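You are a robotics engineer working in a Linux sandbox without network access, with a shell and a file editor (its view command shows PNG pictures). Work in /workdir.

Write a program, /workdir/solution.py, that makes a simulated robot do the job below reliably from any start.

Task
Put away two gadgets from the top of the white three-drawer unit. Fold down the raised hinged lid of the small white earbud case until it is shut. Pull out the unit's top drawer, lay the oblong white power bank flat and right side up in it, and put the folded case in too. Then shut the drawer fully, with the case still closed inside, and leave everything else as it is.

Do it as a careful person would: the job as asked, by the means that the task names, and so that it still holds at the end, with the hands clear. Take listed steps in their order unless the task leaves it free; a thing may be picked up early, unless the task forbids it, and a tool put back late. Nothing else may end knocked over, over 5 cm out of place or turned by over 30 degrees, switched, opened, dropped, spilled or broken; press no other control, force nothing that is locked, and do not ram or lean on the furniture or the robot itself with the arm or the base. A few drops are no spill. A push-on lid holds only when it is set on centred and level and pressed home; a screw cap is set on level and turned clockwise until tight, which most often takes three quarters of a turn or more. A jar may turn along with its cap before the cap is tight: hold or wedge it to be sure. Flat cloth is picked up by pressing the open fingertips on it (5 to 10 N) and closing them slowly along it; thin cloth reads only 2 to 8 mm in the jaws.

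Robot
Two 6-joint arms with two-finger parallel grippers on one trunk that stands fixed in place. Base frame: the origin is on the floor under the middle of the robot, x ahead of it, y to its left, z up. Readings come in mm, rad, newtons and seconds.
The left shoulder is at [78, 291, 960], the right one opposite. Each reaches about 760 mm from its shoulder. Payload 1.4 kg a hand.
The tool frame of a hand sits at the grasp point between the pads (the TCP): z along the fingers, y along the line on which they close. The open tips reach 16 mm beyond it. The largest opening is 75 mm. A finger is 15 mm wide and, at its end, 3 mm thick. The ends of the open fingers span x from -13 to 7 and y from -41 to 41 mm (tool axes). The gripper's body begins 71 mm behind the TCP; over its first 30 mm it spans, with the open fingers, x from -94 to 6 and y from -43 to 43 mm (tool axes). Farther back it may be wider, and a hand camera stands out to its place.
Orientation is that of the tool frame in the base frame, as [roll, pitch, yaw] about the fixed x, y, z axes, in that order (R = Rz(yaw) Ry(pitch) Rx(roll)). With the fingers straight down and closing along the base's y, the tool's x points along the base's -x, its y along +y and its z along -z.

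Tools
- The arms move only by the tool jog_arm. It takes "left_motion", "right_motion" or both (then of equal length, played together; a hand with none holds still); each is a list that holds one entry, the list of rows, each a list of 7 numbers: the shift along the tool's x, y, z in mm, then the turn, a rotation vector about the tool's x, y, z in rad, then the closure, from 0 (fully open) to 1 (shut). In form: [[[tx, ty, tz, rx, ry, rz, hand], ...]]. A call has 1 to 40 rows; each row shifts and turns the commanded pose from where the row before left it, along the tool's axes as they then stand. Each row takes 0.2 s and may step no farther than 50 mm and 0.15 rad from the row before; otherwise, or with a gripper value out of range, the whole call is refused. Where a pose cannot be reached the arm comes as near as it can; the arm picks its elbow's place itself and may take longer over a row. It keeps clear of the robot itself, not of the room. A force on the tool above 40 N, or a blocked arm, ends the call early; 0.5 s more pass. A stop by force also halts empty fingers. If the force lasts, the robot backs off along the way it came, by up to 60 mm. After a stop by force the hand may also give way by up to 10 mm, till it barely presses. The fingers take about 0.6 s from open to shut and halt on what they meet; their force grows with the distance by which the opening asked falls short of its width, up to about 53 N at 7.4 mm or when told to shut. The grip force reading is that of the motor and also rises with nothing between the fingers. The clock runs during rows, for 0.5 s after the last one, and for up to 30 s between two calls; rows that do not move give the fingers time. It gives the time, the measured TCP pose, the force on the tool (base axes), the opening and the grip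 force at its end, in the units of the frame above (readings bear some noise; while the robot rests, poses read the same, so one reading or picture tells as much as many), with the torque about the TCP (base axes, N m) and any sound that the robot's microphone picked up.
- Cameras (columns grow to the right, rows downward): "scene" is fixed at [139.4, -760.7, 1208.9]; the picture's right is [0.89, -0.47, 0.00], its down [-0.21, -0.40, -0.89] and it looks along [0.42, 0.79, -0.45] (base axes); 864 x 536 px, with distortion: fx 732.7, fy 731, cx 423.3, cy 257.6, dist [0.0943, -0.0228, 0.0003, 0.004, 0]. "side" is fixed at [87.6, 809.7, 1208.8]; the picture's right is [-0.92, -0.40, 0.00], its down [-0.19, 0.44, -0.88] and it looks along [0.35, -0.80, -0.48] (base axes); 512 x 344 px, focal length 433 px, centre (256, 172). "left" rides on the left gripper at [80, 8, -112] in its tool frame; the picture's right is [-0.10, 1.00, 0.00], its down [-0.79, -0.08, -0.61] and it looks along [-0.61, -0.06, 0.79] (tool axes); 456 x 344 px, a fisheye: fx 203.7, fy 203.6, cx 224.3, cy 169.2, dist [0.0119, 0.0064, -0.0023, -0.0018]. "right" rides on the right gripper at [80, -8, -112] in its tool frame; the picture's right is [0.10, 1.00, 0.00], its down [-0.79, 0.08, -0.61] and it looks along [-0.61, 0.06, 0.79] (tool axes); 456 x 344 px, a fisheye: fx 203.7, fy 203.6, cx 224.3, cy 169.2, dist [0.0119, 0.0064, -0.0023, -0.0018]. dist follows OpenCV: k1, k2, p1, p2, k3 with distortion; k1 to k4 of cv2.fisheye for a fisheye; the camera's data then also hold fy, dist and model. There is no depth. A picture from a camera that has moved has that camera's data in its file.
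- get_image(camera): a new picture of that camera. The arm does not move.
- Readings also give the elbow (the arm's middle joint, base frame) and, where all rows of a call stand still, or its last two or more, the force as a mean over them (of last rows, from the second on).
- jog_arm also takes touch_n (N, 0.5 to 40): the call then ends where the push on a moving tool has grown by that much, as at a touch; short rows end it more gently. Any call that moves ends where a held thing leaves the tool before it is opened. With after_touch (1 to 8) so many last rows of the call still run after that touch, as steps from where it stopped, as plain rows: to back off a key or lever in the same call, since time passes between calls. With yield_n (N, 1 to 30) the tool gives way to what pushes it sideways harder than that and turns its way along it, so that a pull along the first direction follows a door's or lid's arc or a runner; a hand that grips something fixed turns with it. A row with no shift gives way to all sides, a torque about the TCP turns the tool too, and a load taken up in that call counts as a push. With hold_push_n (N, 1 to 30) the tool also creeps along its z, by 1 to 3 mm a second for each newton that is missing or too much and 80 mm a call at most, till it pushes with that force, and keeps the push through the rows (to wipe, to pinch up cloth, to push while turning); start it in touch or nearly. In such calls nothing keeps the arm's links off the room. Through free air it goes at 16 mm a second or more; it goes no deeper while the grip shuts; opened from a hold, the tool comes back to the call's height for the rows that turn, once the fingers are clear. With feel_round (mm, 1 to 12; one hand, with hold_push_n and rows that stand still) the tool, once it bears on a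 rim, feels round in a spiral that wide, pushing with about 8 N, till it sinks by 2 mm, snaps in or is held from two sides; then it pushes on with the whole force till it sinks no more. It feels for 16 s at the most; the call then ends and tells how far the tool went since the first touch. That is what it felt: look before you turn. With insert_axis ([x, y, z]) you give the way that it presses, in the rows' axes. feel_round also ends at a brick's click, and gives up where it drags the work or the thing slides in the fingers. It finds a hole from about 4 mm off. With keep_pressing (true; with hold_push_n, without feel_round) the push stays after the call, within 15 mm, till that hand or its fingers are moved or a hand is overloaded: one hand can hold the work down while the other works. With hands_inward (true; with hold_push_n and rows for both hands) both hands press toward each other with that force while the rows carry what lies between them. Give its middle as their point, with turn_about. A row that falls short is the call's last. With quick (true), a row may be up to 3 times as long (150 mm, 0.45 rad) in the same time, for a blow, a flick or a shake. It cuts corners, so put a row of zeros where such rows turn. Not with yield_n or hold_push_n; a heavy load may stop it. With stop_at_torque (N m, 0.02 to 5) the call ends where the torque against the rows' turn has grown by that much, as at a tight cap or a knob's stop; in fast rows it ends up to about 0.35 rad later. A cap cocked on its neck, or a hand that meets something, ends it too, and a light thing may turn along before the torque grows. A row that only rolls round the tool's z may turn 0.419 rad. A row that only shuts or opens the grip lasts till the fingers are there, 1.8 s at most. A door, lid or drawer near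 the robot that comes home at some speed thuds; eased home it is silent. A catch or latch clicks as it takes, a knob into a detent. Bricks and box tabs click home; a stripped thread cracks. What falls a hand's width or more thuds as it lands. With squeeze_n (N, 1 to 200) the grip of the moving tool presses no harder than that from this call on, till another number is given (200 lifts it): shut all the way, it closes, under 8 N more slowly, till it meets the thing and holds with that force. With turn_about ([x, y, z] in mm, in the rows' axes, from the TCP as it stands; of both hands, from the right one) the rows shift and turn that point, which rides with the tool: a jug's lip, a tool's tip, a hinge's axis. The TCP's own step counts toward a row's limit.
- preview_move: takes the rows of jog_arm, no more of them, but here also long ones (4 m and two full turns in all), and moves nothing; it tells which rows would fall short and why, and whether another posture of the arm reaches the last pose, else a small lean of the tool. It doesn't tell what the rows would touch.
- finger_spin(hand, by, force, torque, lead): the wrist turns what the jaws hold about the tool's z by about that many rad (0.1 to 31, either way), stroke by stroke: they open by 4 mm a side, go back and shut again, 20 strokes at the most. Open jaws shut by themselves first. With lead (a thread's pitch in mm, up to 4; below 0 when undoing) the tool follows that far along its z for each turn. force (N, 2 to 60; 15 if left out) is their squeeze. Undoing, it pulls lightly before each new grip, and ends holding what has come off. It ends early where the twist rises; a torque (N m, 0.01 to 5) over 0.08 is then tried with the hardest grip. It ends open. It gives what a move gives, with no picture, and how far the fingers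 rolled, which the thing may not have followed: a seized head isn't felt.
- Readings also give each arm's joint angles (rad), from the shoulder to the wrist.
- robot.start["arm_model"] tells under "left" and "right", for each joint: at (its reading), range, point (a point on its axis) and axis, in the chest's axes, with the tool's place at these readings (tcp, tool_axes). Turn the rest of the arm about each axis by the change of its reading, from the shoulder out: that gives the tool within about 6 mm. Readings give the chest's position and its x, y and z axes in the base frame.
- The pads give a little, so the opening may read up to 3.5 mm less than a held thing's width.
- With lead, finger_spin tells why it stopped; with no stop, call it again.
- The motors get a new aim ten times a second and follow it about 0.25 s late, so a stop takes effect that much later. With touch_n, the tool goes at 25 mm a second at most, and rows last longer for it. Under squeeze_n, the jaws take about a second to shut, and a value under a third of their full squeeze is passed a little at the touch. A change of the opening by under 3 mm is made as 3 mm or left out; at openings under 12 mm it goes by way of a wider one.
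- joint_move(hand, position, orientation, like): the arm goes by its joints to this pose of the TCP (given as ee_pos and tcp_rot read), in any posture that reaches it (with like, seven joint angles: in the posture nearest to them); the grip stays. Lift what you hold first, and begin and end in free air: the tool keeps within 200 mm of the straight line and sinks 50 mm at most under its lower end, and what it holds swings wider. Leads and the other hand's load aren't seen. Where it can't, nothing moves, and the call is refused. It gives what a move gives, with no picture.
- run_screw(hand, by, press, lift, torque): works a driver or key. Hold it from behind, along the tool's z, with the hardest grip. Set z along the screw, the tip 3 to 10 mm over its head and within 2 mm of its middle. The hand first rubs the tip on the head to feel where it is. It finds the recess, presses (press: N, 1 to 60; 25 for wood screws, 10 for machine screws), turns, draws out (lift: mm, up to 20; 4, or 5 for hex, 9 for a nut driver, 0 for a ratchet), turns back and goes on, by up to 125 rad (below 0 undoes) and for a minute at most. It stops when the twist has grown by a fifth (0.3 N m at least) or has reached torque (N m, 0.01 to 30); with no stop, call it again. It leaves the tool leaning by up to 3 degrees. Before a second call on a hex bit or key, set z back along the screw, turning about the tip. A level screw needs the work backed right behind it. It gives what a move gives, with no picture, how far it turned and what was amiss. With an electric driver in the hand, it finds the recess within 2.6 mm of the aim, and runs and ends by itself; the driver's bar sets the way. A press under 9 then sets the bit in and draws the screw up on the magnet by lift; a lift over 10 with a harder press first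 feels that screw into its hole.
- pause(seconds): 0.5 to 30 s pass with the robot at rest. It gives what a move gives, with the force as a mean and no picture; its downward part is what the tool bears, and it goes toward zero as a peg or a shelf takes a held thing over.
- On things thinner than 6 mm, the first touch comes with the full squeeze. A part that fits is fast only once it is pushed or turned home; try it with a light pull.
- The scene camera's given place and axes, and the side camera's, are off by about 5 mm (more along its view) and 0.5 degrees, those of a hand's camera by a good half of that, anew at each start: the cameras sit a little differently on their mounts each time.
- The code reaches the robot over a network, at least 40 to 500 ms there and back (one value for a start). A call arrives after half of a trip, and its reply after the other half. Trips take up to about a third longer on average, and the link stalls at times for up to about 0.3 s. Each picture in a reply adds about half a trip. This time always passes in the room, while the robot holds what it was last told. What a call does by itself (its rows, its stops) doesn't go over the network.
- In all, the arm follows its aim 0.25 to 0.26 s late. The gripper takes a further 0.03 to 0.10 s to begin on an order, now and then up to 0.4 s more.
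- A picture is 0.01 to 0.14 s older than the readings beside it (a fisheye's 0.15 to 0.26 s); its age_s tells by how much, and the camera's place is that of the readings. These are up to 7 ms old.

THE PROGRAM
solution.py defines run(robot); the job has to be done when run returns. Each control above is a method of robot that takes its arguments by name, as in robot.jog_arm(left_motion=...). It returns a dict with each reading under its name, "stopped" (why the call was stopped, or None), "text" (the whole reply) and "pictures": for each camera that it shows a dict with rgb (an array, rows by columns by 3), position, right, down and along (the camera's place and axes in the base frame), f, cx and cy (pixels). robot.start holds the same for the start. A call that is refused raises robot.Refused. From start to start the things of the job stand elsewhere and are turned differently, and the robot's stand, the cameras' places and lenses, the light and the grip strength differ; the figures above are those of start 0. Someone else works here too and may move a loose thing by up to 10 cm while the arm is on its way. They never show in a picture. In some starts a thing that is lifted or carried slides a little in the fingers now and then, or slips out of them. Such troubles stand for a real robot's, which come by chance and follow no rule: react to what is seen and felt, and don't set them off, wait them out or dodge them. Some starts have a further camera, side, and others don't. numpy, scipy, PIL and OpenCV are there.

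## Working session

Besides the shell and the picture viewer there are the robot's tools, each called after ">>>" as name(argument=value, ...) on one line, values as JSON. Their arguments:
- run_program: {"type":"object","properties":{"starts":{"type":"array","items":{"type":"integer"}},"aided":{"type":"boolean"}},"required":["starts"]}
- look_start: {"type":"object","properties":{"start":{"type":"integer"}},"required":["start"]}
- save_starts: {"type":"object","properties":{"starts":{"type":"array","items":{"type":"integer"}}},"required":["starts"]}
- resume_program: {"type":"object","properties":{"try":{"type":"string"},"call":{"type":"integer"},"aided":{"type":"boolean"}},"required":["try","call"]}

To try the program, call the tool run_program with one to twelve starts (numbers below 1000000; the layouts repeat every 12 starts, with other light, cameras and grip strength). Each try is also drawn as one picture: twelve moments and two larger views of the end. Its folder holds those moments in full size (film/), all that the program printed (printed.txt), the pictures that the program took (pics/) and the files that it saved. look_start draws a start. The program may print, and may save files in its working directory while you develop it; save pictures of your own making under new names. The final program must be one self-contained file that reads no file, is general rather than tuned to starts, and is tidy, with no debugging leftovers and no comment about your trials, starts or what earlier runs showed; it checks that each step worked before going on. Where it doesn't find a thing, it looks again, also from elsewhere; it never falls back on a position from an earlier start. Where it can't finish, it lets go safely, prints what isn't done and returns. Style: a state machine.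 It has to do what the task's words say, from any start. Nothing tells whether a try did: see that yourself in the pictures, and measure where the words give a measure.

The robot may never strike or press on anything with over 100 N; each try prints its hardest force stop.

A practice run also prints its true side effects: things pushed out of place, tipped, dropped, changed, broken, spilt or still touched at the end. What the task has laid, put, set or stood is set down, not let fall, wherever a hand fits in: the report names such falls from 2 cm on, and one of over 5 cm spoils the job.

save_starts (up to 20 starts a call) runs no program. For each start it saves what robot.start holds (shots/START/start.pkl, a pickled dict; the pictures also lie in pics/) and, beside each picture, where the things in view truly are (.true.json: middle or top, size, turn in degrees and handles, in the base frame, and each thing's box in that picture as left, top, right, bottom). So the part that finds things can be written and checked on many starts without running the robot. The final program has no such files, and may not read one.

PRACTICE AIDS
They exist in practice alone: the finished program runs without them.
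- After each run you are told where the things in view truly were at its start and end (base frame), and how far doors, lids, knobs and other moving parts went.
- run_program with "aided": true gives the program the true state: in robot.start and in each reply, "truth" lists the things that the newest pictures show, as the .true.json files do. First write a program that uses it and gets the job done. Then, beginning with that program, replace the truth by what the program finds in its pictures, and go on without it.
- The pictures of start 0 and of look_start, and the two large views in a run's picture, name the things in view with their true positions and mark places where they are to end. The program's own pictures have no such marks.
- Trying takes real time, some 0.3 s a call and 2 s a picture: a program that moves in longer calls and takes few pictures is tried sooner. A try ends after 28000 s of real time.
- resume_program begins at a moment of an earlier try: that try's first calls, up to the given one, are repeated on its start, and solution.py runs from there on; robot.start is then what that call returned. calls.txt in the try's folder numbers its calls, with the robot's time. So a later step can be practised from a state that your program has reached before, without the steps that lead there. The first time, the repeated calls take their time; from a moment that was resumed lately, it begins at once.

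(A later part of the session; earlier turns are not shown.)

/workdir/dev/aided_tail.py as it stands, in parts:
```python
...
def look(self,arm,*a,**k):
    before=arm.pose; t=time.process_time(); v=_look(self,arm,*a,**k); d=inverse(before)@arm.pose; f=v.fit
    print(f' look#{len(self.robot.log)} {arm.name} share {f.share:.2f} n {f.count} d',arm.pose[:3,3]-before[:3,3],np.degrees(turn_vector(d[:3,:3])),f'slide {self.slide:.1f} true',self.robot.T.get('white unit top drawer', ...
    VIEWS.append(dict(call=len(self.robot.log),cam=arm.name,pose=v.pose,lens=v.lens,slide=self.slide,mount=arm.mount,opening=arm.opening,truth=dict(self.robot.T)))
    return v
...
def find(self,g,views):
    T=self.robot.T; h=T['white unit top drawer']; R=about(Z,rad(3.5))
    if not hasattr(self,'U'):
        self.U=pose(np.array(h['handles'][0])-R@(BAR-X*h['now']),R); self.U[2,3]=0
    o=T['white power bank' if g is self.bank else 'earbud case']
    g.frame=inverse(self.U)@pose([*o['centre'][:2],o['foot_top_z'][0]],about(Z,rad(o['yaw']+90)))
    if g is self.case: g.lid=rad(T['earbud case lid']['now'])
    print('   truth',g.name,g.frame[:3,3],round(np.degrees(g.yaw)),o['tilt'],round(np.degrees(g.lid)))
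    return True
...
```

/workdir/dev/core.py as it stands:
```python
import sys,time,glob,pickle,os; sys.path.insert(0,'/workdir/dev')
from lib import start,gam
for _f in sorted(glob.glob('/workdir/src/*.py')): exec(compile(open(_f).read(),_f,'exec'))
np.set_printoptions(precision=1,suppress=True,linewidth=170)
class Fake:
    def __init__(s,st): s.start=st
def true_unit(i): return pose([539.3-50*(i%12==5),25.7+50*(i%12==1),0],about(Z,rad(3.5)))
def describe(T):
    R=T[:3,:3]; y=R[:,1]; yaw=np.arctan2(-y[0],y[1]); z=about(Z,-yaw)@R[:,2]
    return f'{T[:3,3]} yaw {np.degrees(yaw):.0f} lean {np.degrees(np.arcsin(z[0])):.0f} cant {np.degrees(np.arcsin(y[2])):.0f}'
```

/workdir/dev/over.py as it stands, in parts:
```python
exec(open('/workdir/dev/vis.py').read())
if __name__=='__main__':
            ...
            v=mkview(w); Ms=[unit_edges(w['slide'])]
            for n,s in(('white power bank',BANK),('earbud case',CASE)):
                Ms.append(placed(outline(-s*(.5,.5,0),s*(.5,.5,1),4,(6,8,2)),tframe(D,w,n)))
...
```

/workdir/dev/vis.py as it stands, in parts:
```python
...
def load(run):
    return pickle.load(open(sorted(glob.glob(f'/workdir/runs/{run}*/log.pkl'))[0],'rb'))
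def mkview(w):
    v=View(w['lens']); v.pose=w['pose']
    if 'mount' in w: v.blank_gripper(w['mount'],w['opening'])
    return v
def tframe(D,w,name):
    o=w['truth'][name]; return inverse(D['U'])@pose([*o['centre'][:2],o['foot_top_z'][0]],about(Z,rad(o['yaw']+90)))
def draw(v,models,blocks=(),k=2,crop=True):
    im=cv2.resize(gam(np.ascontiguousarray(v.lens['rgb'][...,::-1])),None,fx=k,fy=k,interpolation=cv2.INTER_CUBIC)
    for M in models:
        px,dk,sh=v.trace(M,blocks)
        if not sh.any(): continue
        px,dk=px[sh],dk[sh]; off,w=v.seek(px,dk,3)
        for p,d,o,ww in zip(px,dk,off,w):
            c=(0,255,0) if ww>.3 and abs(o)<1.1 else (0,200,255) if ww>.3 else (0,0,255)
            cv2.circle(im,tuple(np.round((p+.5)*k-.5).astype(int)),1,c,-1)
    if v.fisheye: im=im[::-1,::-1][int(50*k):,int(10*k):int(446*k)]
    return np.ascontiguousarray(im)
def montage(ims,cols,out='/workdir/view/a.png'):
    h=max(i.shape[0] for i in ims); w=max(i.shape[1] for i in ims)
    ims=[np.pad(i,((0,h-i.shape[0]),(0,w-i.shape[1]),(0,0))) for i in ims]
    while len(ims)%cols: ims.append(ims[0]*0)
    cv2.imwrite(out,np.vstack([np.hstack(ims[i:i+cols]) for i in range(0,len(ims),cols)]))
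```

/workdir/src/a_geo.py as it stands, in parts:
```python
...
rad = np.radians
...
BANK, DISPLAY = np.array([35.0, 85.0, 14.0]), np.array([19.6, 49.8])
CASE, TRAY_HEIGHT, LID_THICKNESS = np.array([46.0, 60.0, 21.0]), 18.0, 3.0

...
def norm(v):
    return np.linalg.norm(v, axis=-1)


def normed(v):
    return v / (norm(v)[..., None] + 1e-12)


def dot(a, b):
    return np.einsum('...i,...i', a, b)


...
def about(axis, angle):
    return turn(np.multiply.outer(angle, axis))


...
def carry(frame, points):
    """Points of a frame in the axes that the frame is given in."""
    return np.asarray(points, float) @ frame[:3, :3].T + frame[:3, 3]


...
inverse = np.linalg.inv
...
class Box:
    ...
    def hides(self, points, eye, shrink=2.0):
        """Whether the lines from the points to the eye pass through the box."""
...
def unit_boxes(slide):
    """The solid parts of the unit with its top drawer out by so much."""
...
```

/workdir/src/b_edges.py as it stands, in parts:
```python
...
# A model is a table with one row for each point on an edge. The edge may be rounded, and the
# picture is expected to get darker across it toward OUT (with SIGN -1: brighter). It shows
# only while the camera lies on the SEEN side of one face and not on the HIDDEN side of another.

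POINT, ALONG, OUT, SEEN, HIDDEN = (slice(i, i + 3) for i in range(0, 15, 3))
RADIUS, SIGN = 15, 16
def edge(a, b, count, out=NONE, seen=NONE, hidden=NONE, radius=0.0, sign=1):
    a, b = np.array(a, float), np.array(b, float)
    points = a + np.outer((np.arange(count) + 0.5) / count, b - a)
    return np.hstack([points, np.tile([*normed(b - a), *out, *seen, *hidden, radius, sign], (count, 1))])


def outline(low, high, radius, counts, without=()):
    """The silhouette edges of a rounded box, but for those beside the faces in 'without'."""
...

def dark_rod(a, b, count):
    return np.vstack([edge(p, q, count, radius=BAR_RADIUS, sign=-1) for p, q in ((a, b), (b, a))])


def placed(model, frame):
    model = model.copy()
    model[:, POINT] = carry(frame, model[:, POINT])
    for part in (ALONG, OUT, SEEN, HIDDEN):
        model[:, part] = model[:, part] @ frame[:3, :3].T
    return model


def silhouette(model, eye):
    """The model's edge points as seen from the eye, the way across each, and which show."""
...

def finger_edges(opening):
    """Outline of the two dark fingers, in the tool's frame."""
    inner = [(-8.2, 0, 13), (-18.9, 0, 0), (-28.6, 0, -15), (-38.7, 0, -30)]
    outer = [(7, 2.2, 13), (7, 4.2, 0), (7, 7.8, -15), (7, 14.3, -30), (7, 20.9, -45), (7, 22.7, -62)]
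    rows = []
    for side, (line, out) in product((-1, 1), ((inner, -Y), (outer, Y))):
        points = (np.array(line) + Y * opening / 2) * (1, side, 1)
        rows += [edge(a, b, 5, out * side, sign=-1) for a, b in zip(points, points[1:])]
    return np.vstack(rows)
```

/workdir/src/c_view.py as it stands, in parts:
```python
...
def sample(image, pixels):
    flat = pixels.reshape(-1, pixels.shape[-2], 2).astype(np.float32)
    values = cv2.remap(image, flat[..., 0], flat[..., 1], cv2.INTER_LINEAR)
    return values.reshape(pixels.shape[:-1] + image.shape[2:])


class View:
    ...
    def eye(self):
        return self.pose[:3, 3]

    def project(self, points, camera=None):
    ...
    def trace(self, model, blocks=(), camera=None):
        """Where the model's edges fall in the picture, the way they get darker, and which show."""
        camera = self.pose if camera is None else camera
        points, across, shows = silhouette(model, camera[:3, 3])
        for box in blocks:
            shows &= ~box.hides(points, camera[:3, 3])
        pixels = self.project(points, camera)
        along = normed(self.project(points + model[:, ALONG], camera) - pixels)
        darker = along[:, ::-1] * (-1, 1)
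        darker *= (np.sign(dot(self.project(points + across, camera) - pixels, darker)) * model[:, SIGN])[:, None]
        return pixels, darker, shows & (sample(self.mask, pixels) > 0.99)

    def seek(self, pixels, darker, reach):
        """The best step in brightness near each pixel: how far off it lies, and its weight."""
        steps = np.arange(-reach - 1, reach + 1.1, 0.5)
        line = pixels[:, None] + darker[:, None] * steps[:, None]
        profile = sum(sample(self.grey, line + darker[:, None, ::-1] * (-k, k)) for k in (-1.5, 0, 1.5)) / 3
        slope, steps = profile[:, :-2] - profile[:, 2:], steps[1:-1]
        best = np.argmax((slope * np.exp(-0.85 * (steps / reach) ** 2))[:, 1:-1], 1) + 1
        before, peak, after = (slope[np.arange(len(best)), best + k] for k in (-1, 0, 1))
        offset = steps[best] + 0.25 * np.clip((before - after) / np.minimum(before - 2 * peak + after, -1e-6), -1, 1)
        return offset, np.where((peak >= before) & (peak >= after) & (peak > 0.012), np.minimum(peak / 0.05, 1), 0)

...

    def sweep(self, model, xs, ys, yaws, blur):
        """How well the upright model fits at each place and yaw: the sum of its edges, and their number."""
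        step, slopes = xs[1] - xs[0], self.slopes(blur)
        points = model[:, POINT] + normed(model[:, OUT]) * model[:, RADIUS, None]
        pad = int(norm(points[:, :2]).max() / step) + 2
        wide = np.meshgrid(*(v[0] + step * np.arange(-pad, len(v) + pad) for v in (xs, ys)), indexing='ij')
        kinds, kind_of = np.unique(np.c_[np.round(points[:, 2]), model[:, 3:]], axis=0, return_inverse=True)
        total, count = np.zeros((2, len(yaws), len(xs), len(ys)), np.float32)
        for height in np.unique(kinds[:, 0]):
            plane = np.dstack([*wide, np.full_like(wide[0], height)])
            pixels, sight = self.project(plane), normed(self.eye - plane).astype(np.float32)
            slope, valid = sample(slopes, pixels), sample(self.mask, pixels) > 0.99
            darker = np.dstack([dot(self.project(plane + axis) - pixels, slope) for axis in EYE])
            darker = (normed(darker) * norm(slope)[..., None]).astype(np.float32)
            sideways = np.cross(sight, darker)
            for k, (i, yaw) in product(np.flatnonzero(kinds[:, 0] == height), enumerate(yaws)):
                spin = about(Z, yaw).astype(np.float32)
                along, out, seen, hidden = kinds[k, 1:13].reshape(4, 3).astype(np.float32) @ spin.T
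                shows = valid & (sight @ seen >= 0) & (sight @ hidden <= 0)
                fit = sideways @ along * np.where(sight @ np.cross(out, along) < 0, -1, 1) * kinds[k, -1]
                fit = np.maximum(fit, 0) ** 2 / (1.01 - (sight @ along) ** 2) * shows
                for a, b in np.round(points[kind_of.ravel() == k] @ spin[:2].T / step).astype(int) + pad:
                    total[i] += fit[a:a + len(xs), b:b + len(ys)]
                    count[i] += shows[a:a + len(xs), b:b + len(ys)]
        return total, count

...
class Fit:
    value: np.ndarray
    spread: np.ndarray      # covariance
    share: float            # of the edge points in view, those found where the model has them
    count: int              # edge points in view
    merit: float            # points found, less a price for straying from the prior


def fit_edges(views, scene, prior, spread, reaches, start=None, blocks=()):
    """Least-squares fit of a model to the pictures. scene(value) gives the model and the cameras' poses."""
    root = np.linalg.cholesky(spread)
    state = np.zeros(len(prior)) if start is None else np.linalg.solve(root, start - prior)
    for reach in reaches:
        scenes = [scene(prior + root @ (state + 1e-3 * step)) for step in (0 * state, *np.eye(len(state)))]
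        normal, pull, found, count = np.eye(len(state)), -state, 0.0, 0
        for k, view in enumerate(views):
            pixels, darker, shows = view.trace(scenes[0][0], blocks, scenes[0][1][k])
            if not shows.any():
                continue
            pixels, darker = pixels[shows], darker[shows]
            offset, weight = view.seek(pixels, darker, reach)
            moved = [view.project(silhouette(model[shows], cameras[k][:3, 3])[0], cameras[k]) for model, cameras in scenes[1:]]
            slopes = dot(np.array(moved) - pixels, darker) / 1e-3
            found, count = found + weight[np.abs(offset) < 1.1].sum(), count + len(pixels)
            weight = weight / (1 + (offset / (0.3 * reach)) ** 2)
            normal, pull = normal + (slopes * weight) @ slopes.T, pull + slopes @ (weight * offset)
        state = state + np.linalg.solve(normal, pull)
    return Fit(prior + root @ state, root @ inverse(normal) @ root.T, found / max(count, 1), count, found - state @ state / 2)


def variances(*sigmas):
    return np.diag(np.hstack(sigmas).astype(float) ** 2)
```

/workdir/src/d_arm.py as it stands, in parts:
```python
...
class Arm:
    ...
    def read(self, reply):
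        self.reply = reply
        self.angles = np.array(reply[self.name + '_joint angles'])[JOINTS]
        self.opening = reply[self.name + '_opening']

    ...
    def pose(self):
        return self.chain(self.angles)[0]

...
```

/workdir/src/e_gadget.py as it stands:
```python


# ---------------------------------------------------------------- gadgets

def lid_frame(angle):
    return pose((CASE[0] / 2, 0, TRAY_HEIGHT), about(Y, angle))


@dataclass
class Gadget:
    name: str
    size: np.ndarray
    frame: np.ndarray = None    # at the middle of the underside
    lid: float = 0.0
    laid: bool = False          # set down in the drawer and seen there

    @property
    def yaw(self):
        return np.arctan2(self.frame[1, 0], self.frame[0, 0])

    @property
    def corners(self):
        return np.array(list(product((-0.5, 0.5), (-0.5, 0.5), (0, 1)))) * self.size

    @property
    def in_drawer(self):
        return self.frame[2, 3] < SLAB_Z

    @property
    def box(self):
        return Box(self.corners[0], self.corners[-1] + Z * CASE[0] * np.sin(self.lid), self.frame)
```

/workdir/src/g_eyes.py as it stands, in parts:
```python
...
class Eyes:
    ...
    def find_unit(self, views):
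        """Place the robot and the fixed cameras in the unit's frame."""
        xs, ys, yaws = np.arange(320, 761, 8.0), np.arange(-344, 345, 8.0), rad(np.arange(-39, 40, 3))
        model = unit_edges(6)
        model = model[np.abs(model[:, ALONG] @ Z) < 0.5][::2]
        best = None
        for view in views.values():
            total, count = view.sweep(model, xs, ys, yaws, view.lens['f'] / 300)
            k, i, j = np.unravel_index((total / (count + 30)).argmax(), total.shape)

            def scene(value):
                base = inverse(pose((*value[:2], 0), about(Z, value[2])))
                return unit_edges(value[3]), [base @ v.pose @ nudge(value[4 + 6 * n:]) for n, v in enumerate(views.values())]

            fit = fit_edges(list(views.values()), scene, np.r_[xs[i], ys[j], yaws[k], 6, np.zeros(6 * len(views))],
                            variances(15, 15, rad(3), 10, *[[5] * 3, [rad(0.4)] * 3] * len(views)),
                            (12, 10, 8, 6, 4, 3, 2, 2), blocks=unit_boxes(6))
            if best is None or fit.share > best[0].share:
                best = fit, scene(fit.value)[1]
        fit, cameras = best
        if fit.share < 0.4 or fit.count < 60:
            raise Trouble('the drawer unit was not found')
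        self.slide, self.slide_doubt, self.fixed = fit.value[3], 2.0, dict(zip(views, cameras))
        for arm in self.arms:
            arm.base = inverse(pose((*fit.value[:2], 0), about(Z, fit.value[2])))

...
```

View /workdir/view/a.png

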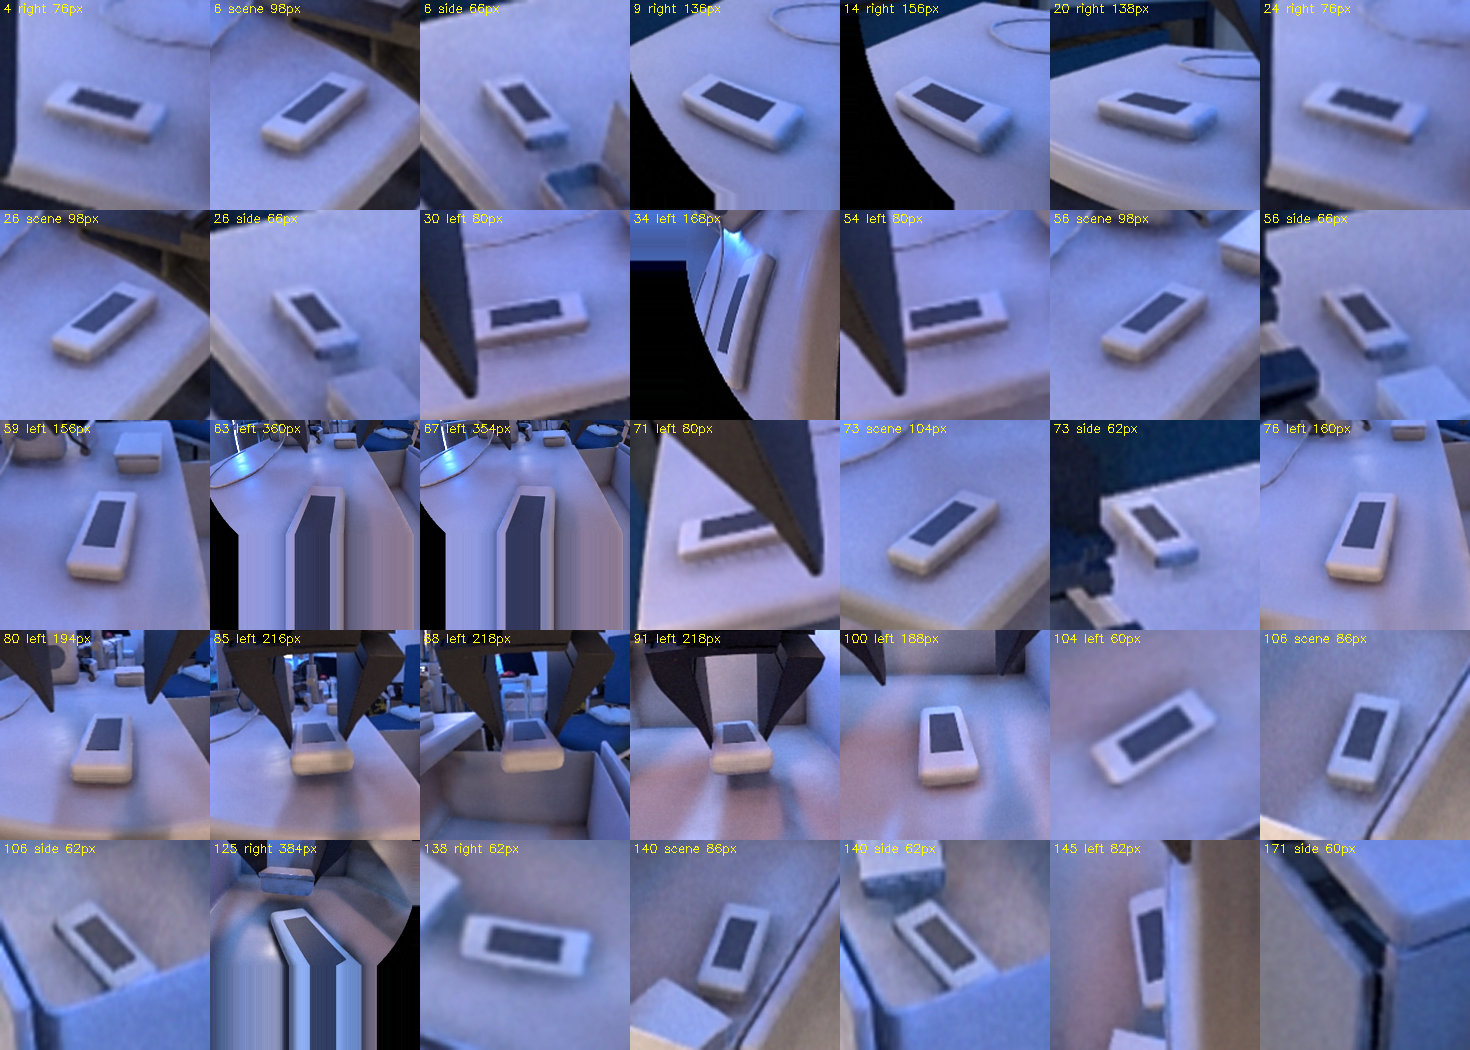

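```bash
cd /workdir; cat > dev/t_edge.py <<'E'
exec(open('/workdir/dev/vis.py').read())
def rectangle(size, height, sign=1):
    rows = []
    for k, s in product((0, 1), (-1, 1)):
        out, along = s * EYE[k], EYE[1 - k]
        middle, half = out * size[k] / 2 + Z * height, along * (size[1 - k] / 2 - 3)
        rows.append(edge(middle - half, middle + half, int(size[1-k] / 6), out, Z, sign=sign))
    return np.vstack(rows)
from collections import defaultdict
P=defaultdict(list); R=defaultdict(list)
def prof(v,M,tag,blocks):
    px,dk,sh=v.trace(M,blocks)
    pts,ac,_=silhouette(M,v.eye)
    if not sh.any(): return
    st=np.arange(-6,6.1,1)
    line=pts[sh][:,None]+ac[sh][:,None]*st[:,None]
    g=sample(v.grey,v.project(line)); P[tag]+=list(g-g[:,6:7])
for run in ['005','006']+[f'007_start{i}' for i in range(1,7)]:
    D=load(run)
    for w in D['views']:
        v=mkview(w); B=unit_boxes(w['slide'])
        for name in('white power bank','earbud case'):
            o=w['truth'][name]
            if o['tilt']>1 or min(abs(o['foot_top_z'][0]-700),abs(o['foot_top_z'][0]-464))>1: continue
            F=tframe(D,w,name); bank=name[0]=='w'
            if not bank and w['truth']['earbud case lid']['now']>3: continue
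            M=rectangle(DISPLAY,14,-1) if bank else rectangle(CASE,21)
            f=fit_edges([v],lambda x:(placed(M,F@pose((*x[:2],0),about(Z,x[2]))),[v.pose]),np.zeros(3),variances(5,5,.1),(6,4,3,2,2),blocks=B)
            if f.count<20: continue
            res=norm(F[:3,3]-v.eye)/v.lens['f']; el=np.degrees(np.arcsin(normed(v.eye-F[:3,3])[2]))
            kind=('bank' if bank else 'case','top' if F[2,3]>600 else 'drw','fix' if 'mount' not in w else 'near' if res<1.2 else 'far')
            R[kind].append([f.share,*f.value[:2],np.degrees(f.value[2])])
            if f.share>.7 and res<1.3:
                G=F@pose((*f.value[:2],0),about(Z,f.value[2])); e=carry(inverse(G),v.eye)
                S=BANK if bank else CASE; O=outline(-S*(.5,.5,0),S*(.5,.5,1),4.8 if bank else 0,(6,8,3))
                vert=np.abs(O[:,5])>.5; topm=O[:,OUT][:,2]>.5
                prof(v,placed(O[vert],G),(kind[0],'vert'),B); prof(v,placed(O[topm],G),(kind[0],'far top'),B); prof(v,placed(O[~vert&~topm],G),(kind[0],'base'),B)
                if not bank:
                    near=dot(M[:,OUT],e-M[:,POINT])>0; prof(v,placed(M[near],G),('case','near top'),B)
for k,r in sorted(R.items()):
    r=np.array(r); print(k,len(r),'share pct',np.percentile(r[:,0],[0,10,50])*100,'mean',r[:,1:].mean(0),'sd',r[:,1:].std(0),'max',np.abs(r[:,1:]).max(0))
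for k,p in sorted(P.items()):
    p=np.array(p); print(k,len(p)); print('   med',np.median(p,0)*100); d=p[:,8]-p[:,4]; print('   step pct',np.percentile(d,[10,25,50,75,90])*100)
E
python3 dev/t_edge.py
```

```text
('bank', 'drw', 'far') 29 share pct [54.5 62.7 77.3] mean [-1.1  0.3  0. ] sd [0.8 0.7 0.5] max [4.3 3.2 1.6]
('bank', 'drw', 'fix') 23 share pct [ 53.3  81.8 100. ] mean [-0.6  0.4 -0.1] sd [0.3 0.3 0.5] max [1.1 0.8 1. ]
('bank', 'drw', 'near') 9 share pct [10.  10.4 77.3] mean [-1.9 -1.6 -0. ] sd [1.9 2.9 0.5] max [4.8 5.5 0.8]
('bank', 'top', 'far') 15 share pct [45.5 47.3 68.2] mean [-0.6 -0.4 -0.1] sd [0.5 0.3 0.5] max [1.6 0.9 1. ]
('bank', 'top', 'fix') 42 share pct [27.8 68.7 95.5] mean [-0.1  0.4 -0. ] sd [0.6 0.9 0.5] max [3.3 3.8 1.8]
('bank', 'top', 'near') 42 share pct [23.7 63.6 90.9] mean [ 0.1 -0.7 -0.1] sd [1.3 1.5 0.4] max [3.  5.3 1. ]
('case', 'drw', 'far') 15 share pct [58.8 65.7 81.5] mean [ 0.3  0.4 -0.2] sd [0.6 0.6 0.7] max [1.7 1.7 1.8]
('case', 'drw', 'fix') 7 share pct [58.8 63.  79.4] mean [0.9 0.5 0.1] sd [0.7 0.4 0.4] max [2.2 1.  0.8]
('case', 'drw', 'near') 6 share pct [17.9 18.9 29.2] mean [ 2.4  2.1 -0.6] sd [3.  2.2 0.8] max [5.6 4.8 2.1]
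('case', 'top', 'far') 58 share pct [13.4 43.  78.3] mean [ 1.1 -2.5  0.2] sd [1.5 2.  0.8] max [5.2 8.7 2.6]
('case', 'top', 'fix') 52 share pct [ 2.9 40.  71.8] mean [ 0.3 -0.3  0.2] sd [1.5 1.7 1. ] max [6.4 5.8 4.5]
('case', 'top', 'near') 36 share pct [12.  27.3 45.9] mean [ 1.  -1.  -0.2] sd [2.4 1.7 0.5] max [8.  4.7 1.2]
('bank', 'base') 479
   med [38.8 33.3 26.8 19.7 13.2  6.8  0.  -2.8  1.8 10.4 19.3 26.8 31.9]
   step pct [-29.6 -22.4 -11.7   3.9  11.1]
('bank', 'far top') 639
   med [-2.   4.8  6.9  7.8  7.4  4.9  0.  -3.8 -4.7 -4.4 -3.7 -3.2 -2.4]
   step pct [-28.1 -20.1 -11.9  -7.1   2.9]
('bank', 'vert') 230
   med [12.5  9.7  7.4  4.3  1.1 -0.6  0.   1.4  3.4  4.6  6.1  7.6  9.1]
   step pct [-12.5  -5.1   2.2   9.8  17.5]
('case', 'base') 32
   med [17.9 13.7  9.   4.8  2.1  0.5  0.   2.9  8.1 14.6 21.3 26.7 32.3]
   step pct [ 0.9  2.6  6.9 10.6 13.9]
('case', 'far top') 70
   med [ 17.   17.6  18.1  19.1  17.2  11.7   0.  -11.5 -16.7 -17.7 -18.7 -19.1 -18.9]
   step pct [-83.  -55.3 -34.7 -22.5 -18.4]
('case', 'near top') 40
   med [ 14.8  15.6  16.3  16.   15.5  11.    0.  -12.7 -19.9 -15.3  -9.3  -8.9 -11.1]
   step pct [-43.6 -37.9 -35.7 -32.8 -27.4]
('case', 'vert') 21
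   med [0.5 1.4 1.9 3.6 0.8 2.4 0.  0.9 2.4 3.4 4.8 6.9 9.1]
   step pct [-22.1 -10.   -2.9   7.5  10.4]
```

```bash
cd /workdir; cat > dev/t_edge2.py <<'E'
exec(open('/workdir/dev/t_edge.py').read().split('from collections')[0])
ims=[]
for run in [f'007_start{i}' for i in (1,2,4,6)]:
    D=load(run)
    for w in D['views']:
        if 'mount' not in w: continue
        v=mkview(w); B=unit_boxes(w['slide']); name='earbud case'
        o=w['truth'][name]
        if o['tilt']>1 or min(abs(o['foot_top_z'][0]-700),abs(o['foot_top_z'][0]-464))>1 or w['truth']['earbud case lid']['now']>3: continue
        F=tframe(D,w,name); res=norm(F[:3,3]-v.eye)/v.lens['f']
        if res>1.1: continue
        def sc(x):
            M=rectangle(CASE,21); M[:,:2]*=1+x[3:5]/CASE[:2]
            return placed(M,F@pose((*x[:2],0),about(Z,x[2]))),[v.pose]
        f=fit_edges([v],sc,np.zeros(5),variances(5,5,.1,4,4),(10,8,6,4,3,2,2),blocks=B)
        if f.count<25: continue
        print(run[-1],w['call'],round(res,2),round(f.share,2),f.value*[1,1,57,1,1], carry(inverse(F),v.eye))
        if len(ims)<12 and run[-1] in '14':
            k=4; im=cv2.resize(gam(np.ascontiguousarray(v.lens['rgb'][...,::-1])),None,fx=k,fy=k,interpolation=cv2.INTER_CUBIC)
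            px,dk,sh=v.trace(sc(f.value)[0],B)
            for p in px[sh]: cv2.circle(im,tuple(np.round((p+.5)*k-.5).astype(int)),1,(0,255,0),-1)
            ims.append(cv2.getRectSubPix(im,(440,330),tuple(map(float,px.mean(0)*k)))[::-1,::-1])
montage(ims,3)
E
python3 dev/t_edge2.py
```

```text
1 23 0.84 0.64 [ 1.7 -0.1  0.8  5.2  0.4] [-151.7    9.6   79.4]
1 37 0.94 0.07 [ 0.2 -0.9 -0.  -0.1 -0.3] [-147.5  117.8   32.4]
1 91 1.03 0.97 [ 0.5 -1.3  0.   1.4 -0.2] [-159.4   22.   135. ]
1 95 0.8 0.65 [ 0.3 -1.5  0.5  4.7  0.4] [-139.4    9.7   82.8]
1 115 0.83 0.79 [ 6.4  3.3 -0.2  1.2  1.1] [-132.7   16.5  102. ]
2 21 0.83 0.72 [ 2.   1.  -0.3  6.8  1.2] [-150.2   -6.5   76.7]
2 94 1.02 0.91 [ 0.1  0.5 -0.1  1.3 -0.3] [-162.2  -17.7  129.2]
2 98 0.92 0.57 [ 2.  -3.7  0.1  1.7 -0.7] [-149.8   76.5   82.2]
2 102 0.92 0.45 [ 1.9 -2.5  0.7  1.9 -0.9] [-150.2   77.4   82.5]
2 111 1.03 0.85 [ 0.  -0.6 -0.3  1.3 -0.4] [-164.3  -10.4  128.6]
2 115 0.79 0.82 [-0.9 -0.6 -0.6  4.7 -0.4] [-136.4   -5.8   84.3]
2 135 0.85 0.82 [ 4.4  6.5 -0.2  1.7  1.2] [-139.7    0.   101.4]
4 19 0.86 0.83 [ 1.  -0.1  0.1  5.2  0.8] [-149.9   -8.3   90.2]
4 91 1.05 0.88 [-0.4  0.1  0.2  1.  -0.2] [-158.3  -17.6  144.1]
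4 95 0.81 0.73 [-0.4 -2.  -0.   3.6  0.2] [-135.7   -8.3   94.9]
4 117 0.83 0.85 [ 9.7  2.   0.3 -0.   1.4] [-128.8   -2.9  109.8]
6 20 0.84 0.7 [ 0.2  0.3 -0.4  5.6  0.9] [-145.3  -13.4   88.1]
6 110 1.01 0.76 [ 0.4 -0.2  0.2  1.4  0.2] [-157.6  -22.2  128.9]
6 114 0.78 0.51 [ 0.1 -1.5 -0.7  4.7  0.3] [-135.5  -11.1   80.4]
6 134 0.8 0.79 [10.3  5.5 -1.   0.9  2.8] [-131.7   -2.3   94.5]
```

View /workdir/view/a.png

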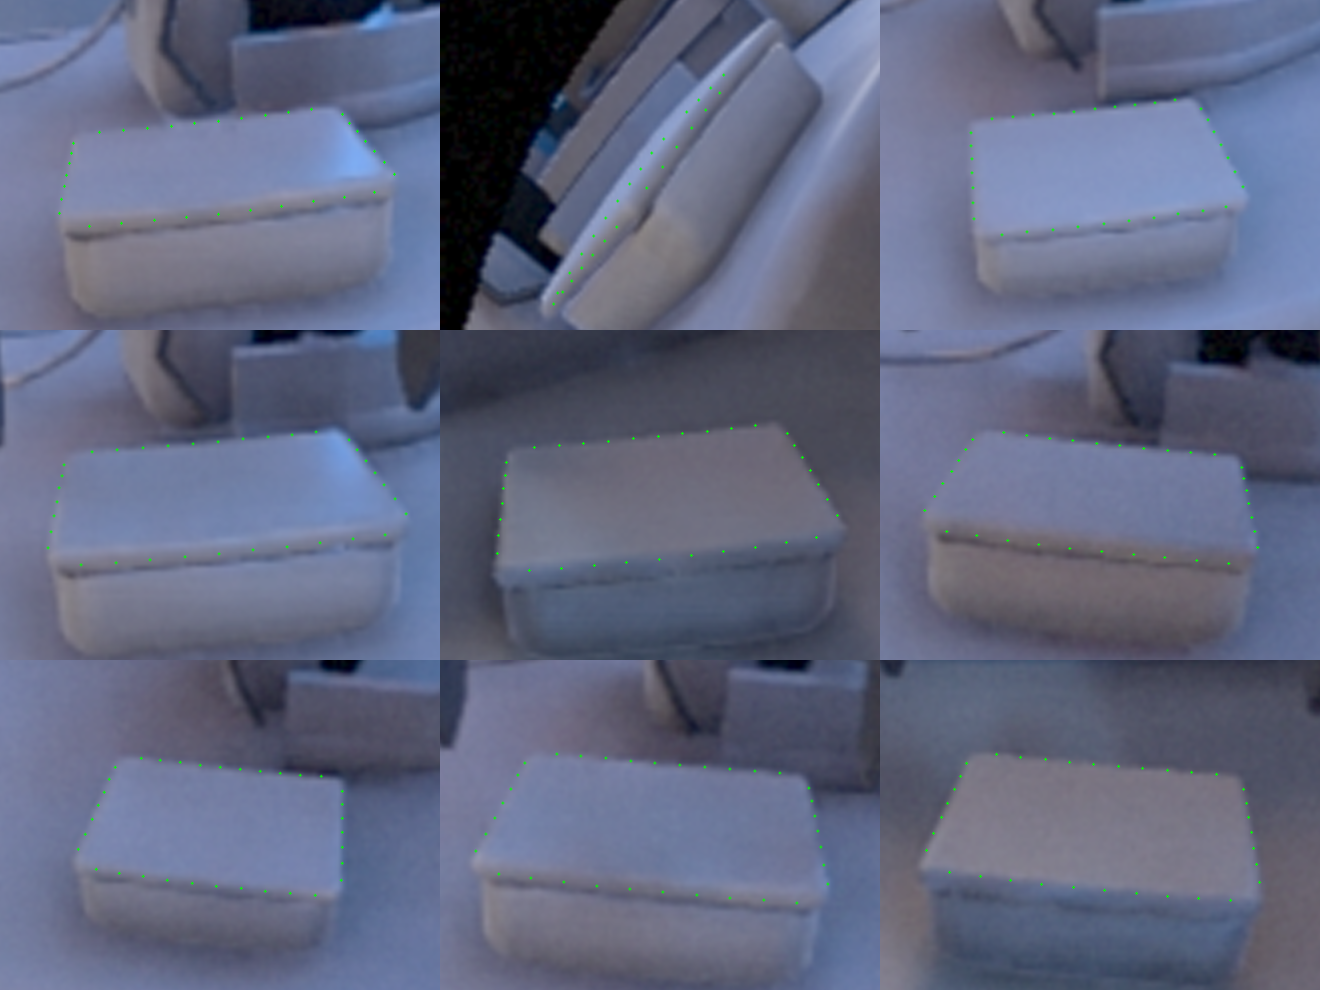

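```bash
cd /workdir; cat > dev/t_open.py <<'E'
exec(open('/workdir/dev/vis.py').read())
ims=[]
for run in [f'007_start{i}' for i in (1,3,4,5,6)]:
    D=load(run)
    for w in D['views'][:5]:
        v=mkview(w); F=tframe(D,w,'earbud case'); c=carry(F,[8,0,25]); p=v.project(c[None])[0]
        r=max(int(60*v.lens['f']/norm(c-v.eye)),20)
        im=cv2.getRectSubPix(np.ascontiguousarray(v.lens['rgb'][...,::-1]),(2*r,2*r),tuple(map(float,p)))
        im=cv2.resize(im,(250,250),interpolation=cv2.INTER_CUBIC).astype(np.float32); im=np.clip(im*235/np.percentile(im,99),0,255).astype(np.uint8)
        if v.fisheye: im=np.ascontiguousarray(im[::-1,::-1])
        cv2.putText(im,f"{run[-1]} {w['call']} {w['cam']} {2*r}px",(3,12),0,.4,(0,255,255)); ims.append(im)
montage(ims,5)
E
python3 dev/t_open.py
```

```text
(no output)
```

View /workdir/view/a.png

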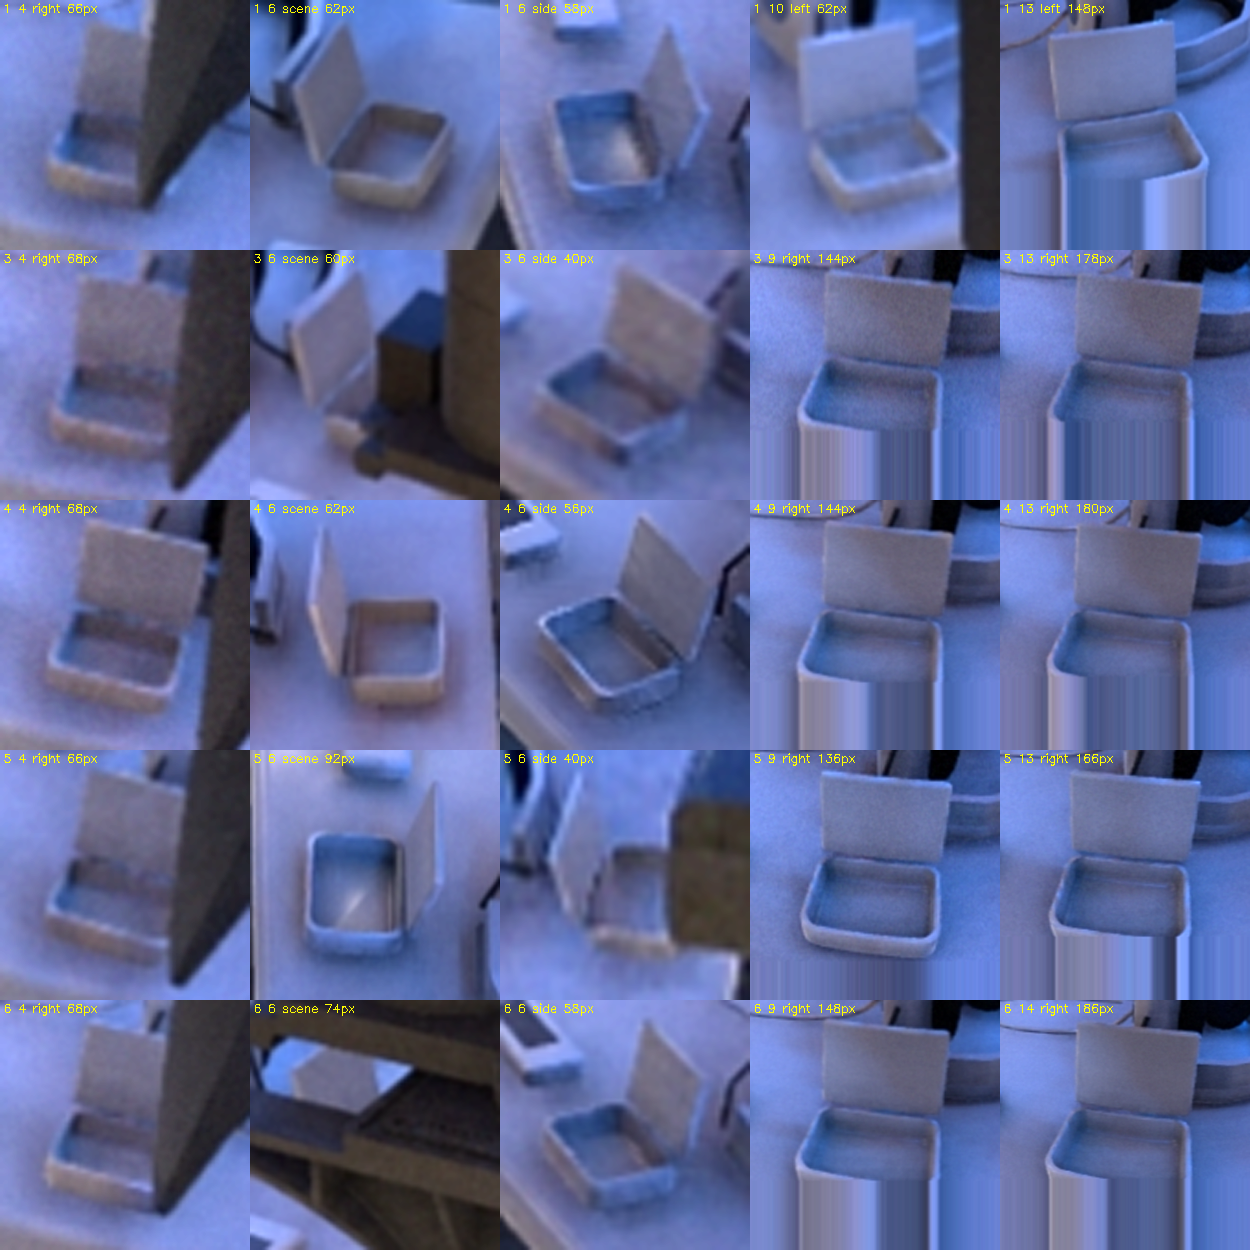

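```bash
cd /workdir; python3 - <<'E'
import re
def sub(f,a,b,n=1):
    s=open(f).read(); assert s.count(a)>=1,(f,a); open(f,'w').write(s.replace(a,b) if n==0 else s.replace(a,b,n))
sub('src/b_edges.py',"""# picture is expected to get darker across it toward OUT (with SIGN -1: brighter). It shows
# only while the camera lies on the SEEN side of one face and not on the HIDDEN side of another.""",
"""# picture is expected to get darker across it toward OUT (SIGN -1: brighter, 0: either). It shows
# only while the camera lies on the SEEN side of one face and not on the HIDDEN side of another.""")
sub('src/b_edges.py',"def dark_rod(",'''def rectangle(size, height, sign):
    """The border of a level patch, but for its corners."""
    rows = []
    for k, s in product((0, 1), (-1, 1)):
        middle, half = s * EYE[k] * size[k] / 2 + Z * height, EYE[1 - k] * (size[1 - k] / 2 - 3)
        rows.append(edge(middle - half, middle + half, int(size[1 - k] / 5), s * EYE[k], Z, sign=sign))
    return np.vstack(rows)


def dark_rod(''')
sub('src/b_edges.py',"def finger_edges(",'''def lid_frame(angle):
    return pose((CASE[0] / 2, 0, TRAY_HEIGHT), about(Y, angle))


LID_PLATE = (-CASE[0], -CASE[1] / 2, 0), (0, CASE[1] / 2, LID_THICKNESS), LID_THICKNESS / 2
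RAISED_LID_EDGES = outline(*LID_PLATE, (6, 10, 0), [X]) * np.r_[np.ones(SIGN), 0]
RIM_EDGES = rectangle(CASE[:2] - 2 * WALL, TRAY_HEIGHT, -1)
SHUT_CASE_EDGES = placed(outline(*LID_PLATE, (9, 12, 0)), lid_frame(0))
BANK_OUTLINE = outline(BANK * (-0.5, -0.5, 0), BANK * (0.5, 0.5, 1), 4.8, (4, 8, 0))
BANK_EDGES = np.vstack([rectangle(DISPLAY, BANK[2], -1), BANK_OUTLINE])


def open_case_edges(lid):
    return np.vstack([RIM_EDGES, placed(RAISED_LID_EDGES, lid_frame(lid))])


def finger_edges(''')
sub('src/e_gadget.py','''def lid_frame(angle):
    return pose((CASE[0] / 2, 0, TRAY_HEIGHT), about(Y, angle))


''','')
sub('src/a_geo.py',"CASE, TRAY_HEIGHT, LID_THICKNESS = np.array([46.0, 60.0, 21.0]), 18.0, 3.0","CASE, TRAY_HEIGHT, WALL, LID_THICKNESS = np.array([46.0, 60.0, 21.0]), 18.0, 2.5, 3.0")
f='src/c_view.py'
sub(f,"""        darker *= (np.sign(dot(self.project(points + across, camera) - pixels, darker)) * model[:, SIGN])[:, None]
""","""        outward = np.sign(dot(self.project(points + across, camera) - pixels, darker))
        darker *= np.where(model[:, SIGN] < 0, -outward, outward)[:, None]
""")
sub(f,"def seek(self, pixels, darker, reach):","def seek(self, pixels, darker, either, reach):")
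sub(f,"""steps[1:-1]
        best""","""steps[1:-1]
        slope[either] = np.abs(slope[either])
        best""")
sub(f,"def sweep(self, model, xs, ys, yaws, blur):","def sweep(self, model, xs, ys, yaws, blur, blocks=()):")
sub(f,"""pixels) > 0.99
            darker""","""pixels) > 0.99
            for box in blocks:
                valid &= ~box.hides(plane, self.eye)
            darker""")
sub(f,"""np.where(sight @ np.cross(out, along) < 0, -1, 1) * kinds[k, -1]
                fit = np.maximum(fit, 0) ** 2 / (1.01 - (sight @ along) ** 2) * shows""","""np.where(sight @ np.cross(out, along) < 0, -1, 1)
                fit = fit ** 2 / (1.01 - (sight @ along) ** 2) * (shows & (fit * kinds[k, -1] >= 0))""")
sub(f,"""    share: float            # of the edge points in view, those found where the model has them
    count: int              # edge points in view
    merit: float            # points found, less a price for straying from the prior
""","""    counts: np.ndarray      # edge points in view, for each picture
    found: np.ndarray       # those that lie where the model has them
    stray: float            # a price for straying from the prior

    @property
    def share(self):
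        return self.found.sum() / max(self.counts.sum(), 1)

    @property
    def merit(self):
        return self.found.sum() - self.stray
""")
sub(f,"normal, pull, found, count = np.eye(len(state)), -state, 0.0, 0","normal, pull, (found, counts) = np.eye(len(state)), -state, np.zeros((2, len(views)))")
sub(f,"view.seek(pixels, darker, reach)","view.seek(pixels, darker, scenes[0][0][shows, SIGN] == 0, reach)")
sub(f,"found, count = found + weight[np.abs(offset) < 1.1].sum(), count + len(pixels)","found[k], counts[k] = weight[np.abs(offset) < 1.2].sum(), len(pixels)")
sub(f,"found / max(count, 1), count, found - state @ state / 2)","counts, found, state @ state / 2)")
sub('src/g_eyes.py',"fit.count ","fit.counts.sum() ",0)
sub('dev/vis.py',"px,dk=px[sh],dk[sh]; off,w=v.seek(px,dk,3)","px,dk=px[sh],dk[sh]; off,w=v.seek(px,dk,M[sh,SIGN]==0,3)")
sub('dev/aided_tail.py',"n {f.count}","n {f.counts.sum():.0f}")
E
cat > dev/t_sweep.py <<'E'
exec(open('/workdir/dev/vis.py').read())
from collections import defaultdict
R=defaultdict(list)
for run in sys.argv[1:]:
    D=load(run)
    for w in D['views']:
        v=mkview(w); B=unit_boxes(w['slide'])
        if 'mount' in w and v.eye[2]<880: continue
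        for name in('white power bank','earbud case'):
            o=w['truth'][name]
            if o['tilt']>1 or min(abs(o['foot_top_z'][0]-700),abs(o['foot_top_z'][0]-464))>1: continue
            F=tframe(D,w,name); bank=name[0]=='w'; lid=w['truth']['earbud case lid']['now']
            M=BANK_EDGES if bank else SHUT_CASE_EDGES if lid<3 else open_case_edges(rad(lid))
            sh=v.trace(placed(M,F),B)[2].sum()
            if sh<25: continue
            top=F[2,3]>600; op=not bank and lid>=3
            xs=np.arange(0,221,3.) if top else np.arange(-w['slide'],30,3.); ys=np.arange(-210,211,3.); yaws=rad(np.arange(0,360 if op else 180,6))
            res=norm(F[:3,3]-v.eye)/v.lens['f']; t=time.time()
            tot,cnt=v.sweep(placed(M,pose(Z*F[2,3])),xs,ys,yaws,1.5/res,B); S=tot/(cnt+15); t=time.time()-t
            near=(np.hypot(xs[:,None]-F[0,3],ys-F[1,3])<8)[None]&(np.abs(np.sin(yaws-np.arctan2(F[1,0],F[0,0])))<.2)[:,None,None]
            far=np.broadcast_to((np.hypot(xs[:,None]-F[0,3],ys-F[1,3])>15)[None],S.shape)
            k,i,j=np.unravel_index(np.where(far,S,0).argmax(),S.shape)
            print(run[-1],w['call'],w['cam'],'bank' if bank else 'open' if op else 'shut','top' if top else 'drw',sh,f'{S[near].max():.2f} {S[far].max():.2f}',xs[i],ys[j],f'{t:.1f}s','' if S[near].max()>S[far].max() else 'X')
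E
(python3 dev/t_sweep.py 007_start1 007_start3 > /tmp/a.txt &  python3 dev/t_sweep.py 007_start4 007_start6 > /tmp/b.txt; wait); cat /tmp/a.txt /tmp/b.txt | grep -v bank | paste - - | column -t -s$'\t'; cat /tmp/a.txt /tmp/b.txt | grep bank | awk '{print $7,$8,$12}' | paste -sd'|'
```

```text
0.37 0.30 |0.49 0.34 |0.44 0.32 |0.38 0.31 |0.38 0.31 |0.47 0.34 |0.45 0.31 |0.36 0.31 |0.47 0.34 |0.45 0.32 |0.55 0.34 |0.53 0.36 |0.39 0.36 |0.51 0.32 |0.51 0.36 |0.39 0.35 |0.38 0.28 |0.46 0.31 |0.21 0.34 X|0.38 0.25 |0.46 0.31 |0.22 0.34 X|0.37 0.31 |0.37 0.30 |0.44 0.33 |0.42 0.33 |0.56 0.34 |0.55 0.34 |0.43 0.32 |0.54 0.28 |0.52 0.34 |0.42 0.25 |0.39 0.27 |0.55 0.37 |0.34 0.32 |0.37 0.26 |0.55 0.37 |0.42 0.34 |0.38 0.30 |0.38 0.31 |0.53 0.37 |0.15 0.33 X|0.53 0.34 |0.49 0.29 |0.23 0.33 X|0.55 0.29 |0.49 0.29 |0.45 0.28 Traceback (most recent call last):
  File "/workdir/dev/t_sweep.py", line 23, in <module>
    print(run[-1],w['call'],w['cam'],'bank' if bank else 'open' if op else 'shut','top' if top else 'drw',sh,f'{S[near].max():.2f} {S[far].max():.2f}',xs[i],ys[j],f'{t:.1f}s','' if S[near].max()>S[far].max() else 'X')
                                                                                                                ~~~~~~~~~~~^^
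    return umr_maximum(a, axis, None, out, keepdims, initial, where)
ValueError: zero-size array to reduction operation maximum which has no identity
bash: column: command not found
```

```bash
cd /workdir; cat /tmp/a.txt /tmp/b.txt | grep -v bank | paste - - 
```

```text
1 4 right open top 29 0.39 0.39 198.0 -186.0 0.8s X	1 6 scene open top 60 0.45 0.38 186.0 -102.0 0.8s 
1 6 side open top 60 0.40 0.48 168.0 -90.0 0.8s X	1 10 left open top 55 0.38 0.42 45.0 51.0 0.8s X
1 27 left shut top 35 0.45 0.43 141.0 -141.0 0.2s 	1 29 scene shut top 42 0.43 0.34 201.0 -174.0 0.2s 
1 29 side shut top 42 0.47 0.39 219.0 -114.0 0.2s 	1 53 left shut top 37 0.47 0.43 138.0 -141.0 0.2s 
1 55 scene shut top 42 0.43 0.34 201.0 -174.0 0.2s 	1 55 side shut top 42 0.48 0.39 219.0 -114.0 0.2s 
1 86 left shut top 36 0.47 0.44 141.0 -141.0 0.2s 	1 88 scene shut top 42 0.43 0.34 201.0 -174.0 0.2s 
1 88 side shut top 42 0.46 0.38 219.0 -114.0 0.2s 	1 119 left shut drw 42 0.54 0.25 -91.06444848902547 93.0 0.2s 
1 121 side shut drw 42 0.54 0.38 -118.06444848902547 21.0 0.2s 	3 4 right open top 39 0.37 0.37 45.0 48.0 0.8s 
3 6 scene open top 60 0.32 0.42 9.0 39.0 0.8s X	3 6 side open top 60 0.44 0.52 159.0 -96.0 0.8s X
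3 25 scene shut top 42 0.25 0.47 93.0 -165.0 0.2s X	3 25 side shut top 42 0.40 0.39 42.0 108.0 0.2s 
3 29 left shut top 38 0.47 0.42 144.0 -141.0 0.2s 	3 52 left shut top 38 0.47 0.44 138.0 -138.0 0.2s 
3 54 scene shut top 42 0.48 0.34 216.0 -174.0 0.2s 	3 54 side shut top 42 0.19 0.40 0.0 21.0 0.2s X
3 85 left shut top 38 0.46 0.44 141.0 -138.0 0.2s 	3 87 scene shut top 42 0.47 0.34 216.0 -174.0 0.2s 
3 87 side shut top 42 0.19 0.38 126.0 -177.0 0.2s X	3 118 right shut drw 42 0.54 0.29 -167.82173410480874 51.0 0.2s 
3 120 side shut drw 25 0.39 0.33 -128.82173410480874 -45.0 0.2s 	4 4 right open top 53 0.41 0.39 48.0 48.0 0.8s 
4 6 scene open top 60 0.43 0.40 153.0 -33.0 0.8s 	4 6 side open top 60 0.45 0.54 165.0 -96.0 0.8s X
4 23 right shut top 25 0.39 0.33 0.0 162.0 0.2s 	4 25 scene shut top 42 0.45 0.37 168.0 -165.0 0.2s 
4 25 side shut top 42 0.45 0.37 93.0 180.0 0.2s 	4 29 left shut top 28 0.45 0.40 135.0 -135.0 0.2s 
4 52 left shut top 35 0.46 0.43 141.0 -141.0 0.2s 	4 54 scene shut top 42 0.45 0.36 195.0 -153.0 0.2s 
4 54 side shut top 42 0.30 0.35 0.0 165.0 0.2s X	4 85 left shut top 37 0.46 0.44 138.0 -138.0 0.2s 
4 87 scene shut top 42 0.45 0.36 162.0 -156.0 0.2s 	4 87 side shut top 42 0.30 0.34 78.0 -12.0 0.2s X
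4 121 right shut drw 42 0.56 0.30 -166.66341121291907 54.0 0.2s 	4 123 side shut drw 42 0.57 0.34 -184.66341121291907 -30.0 0.2s 
```

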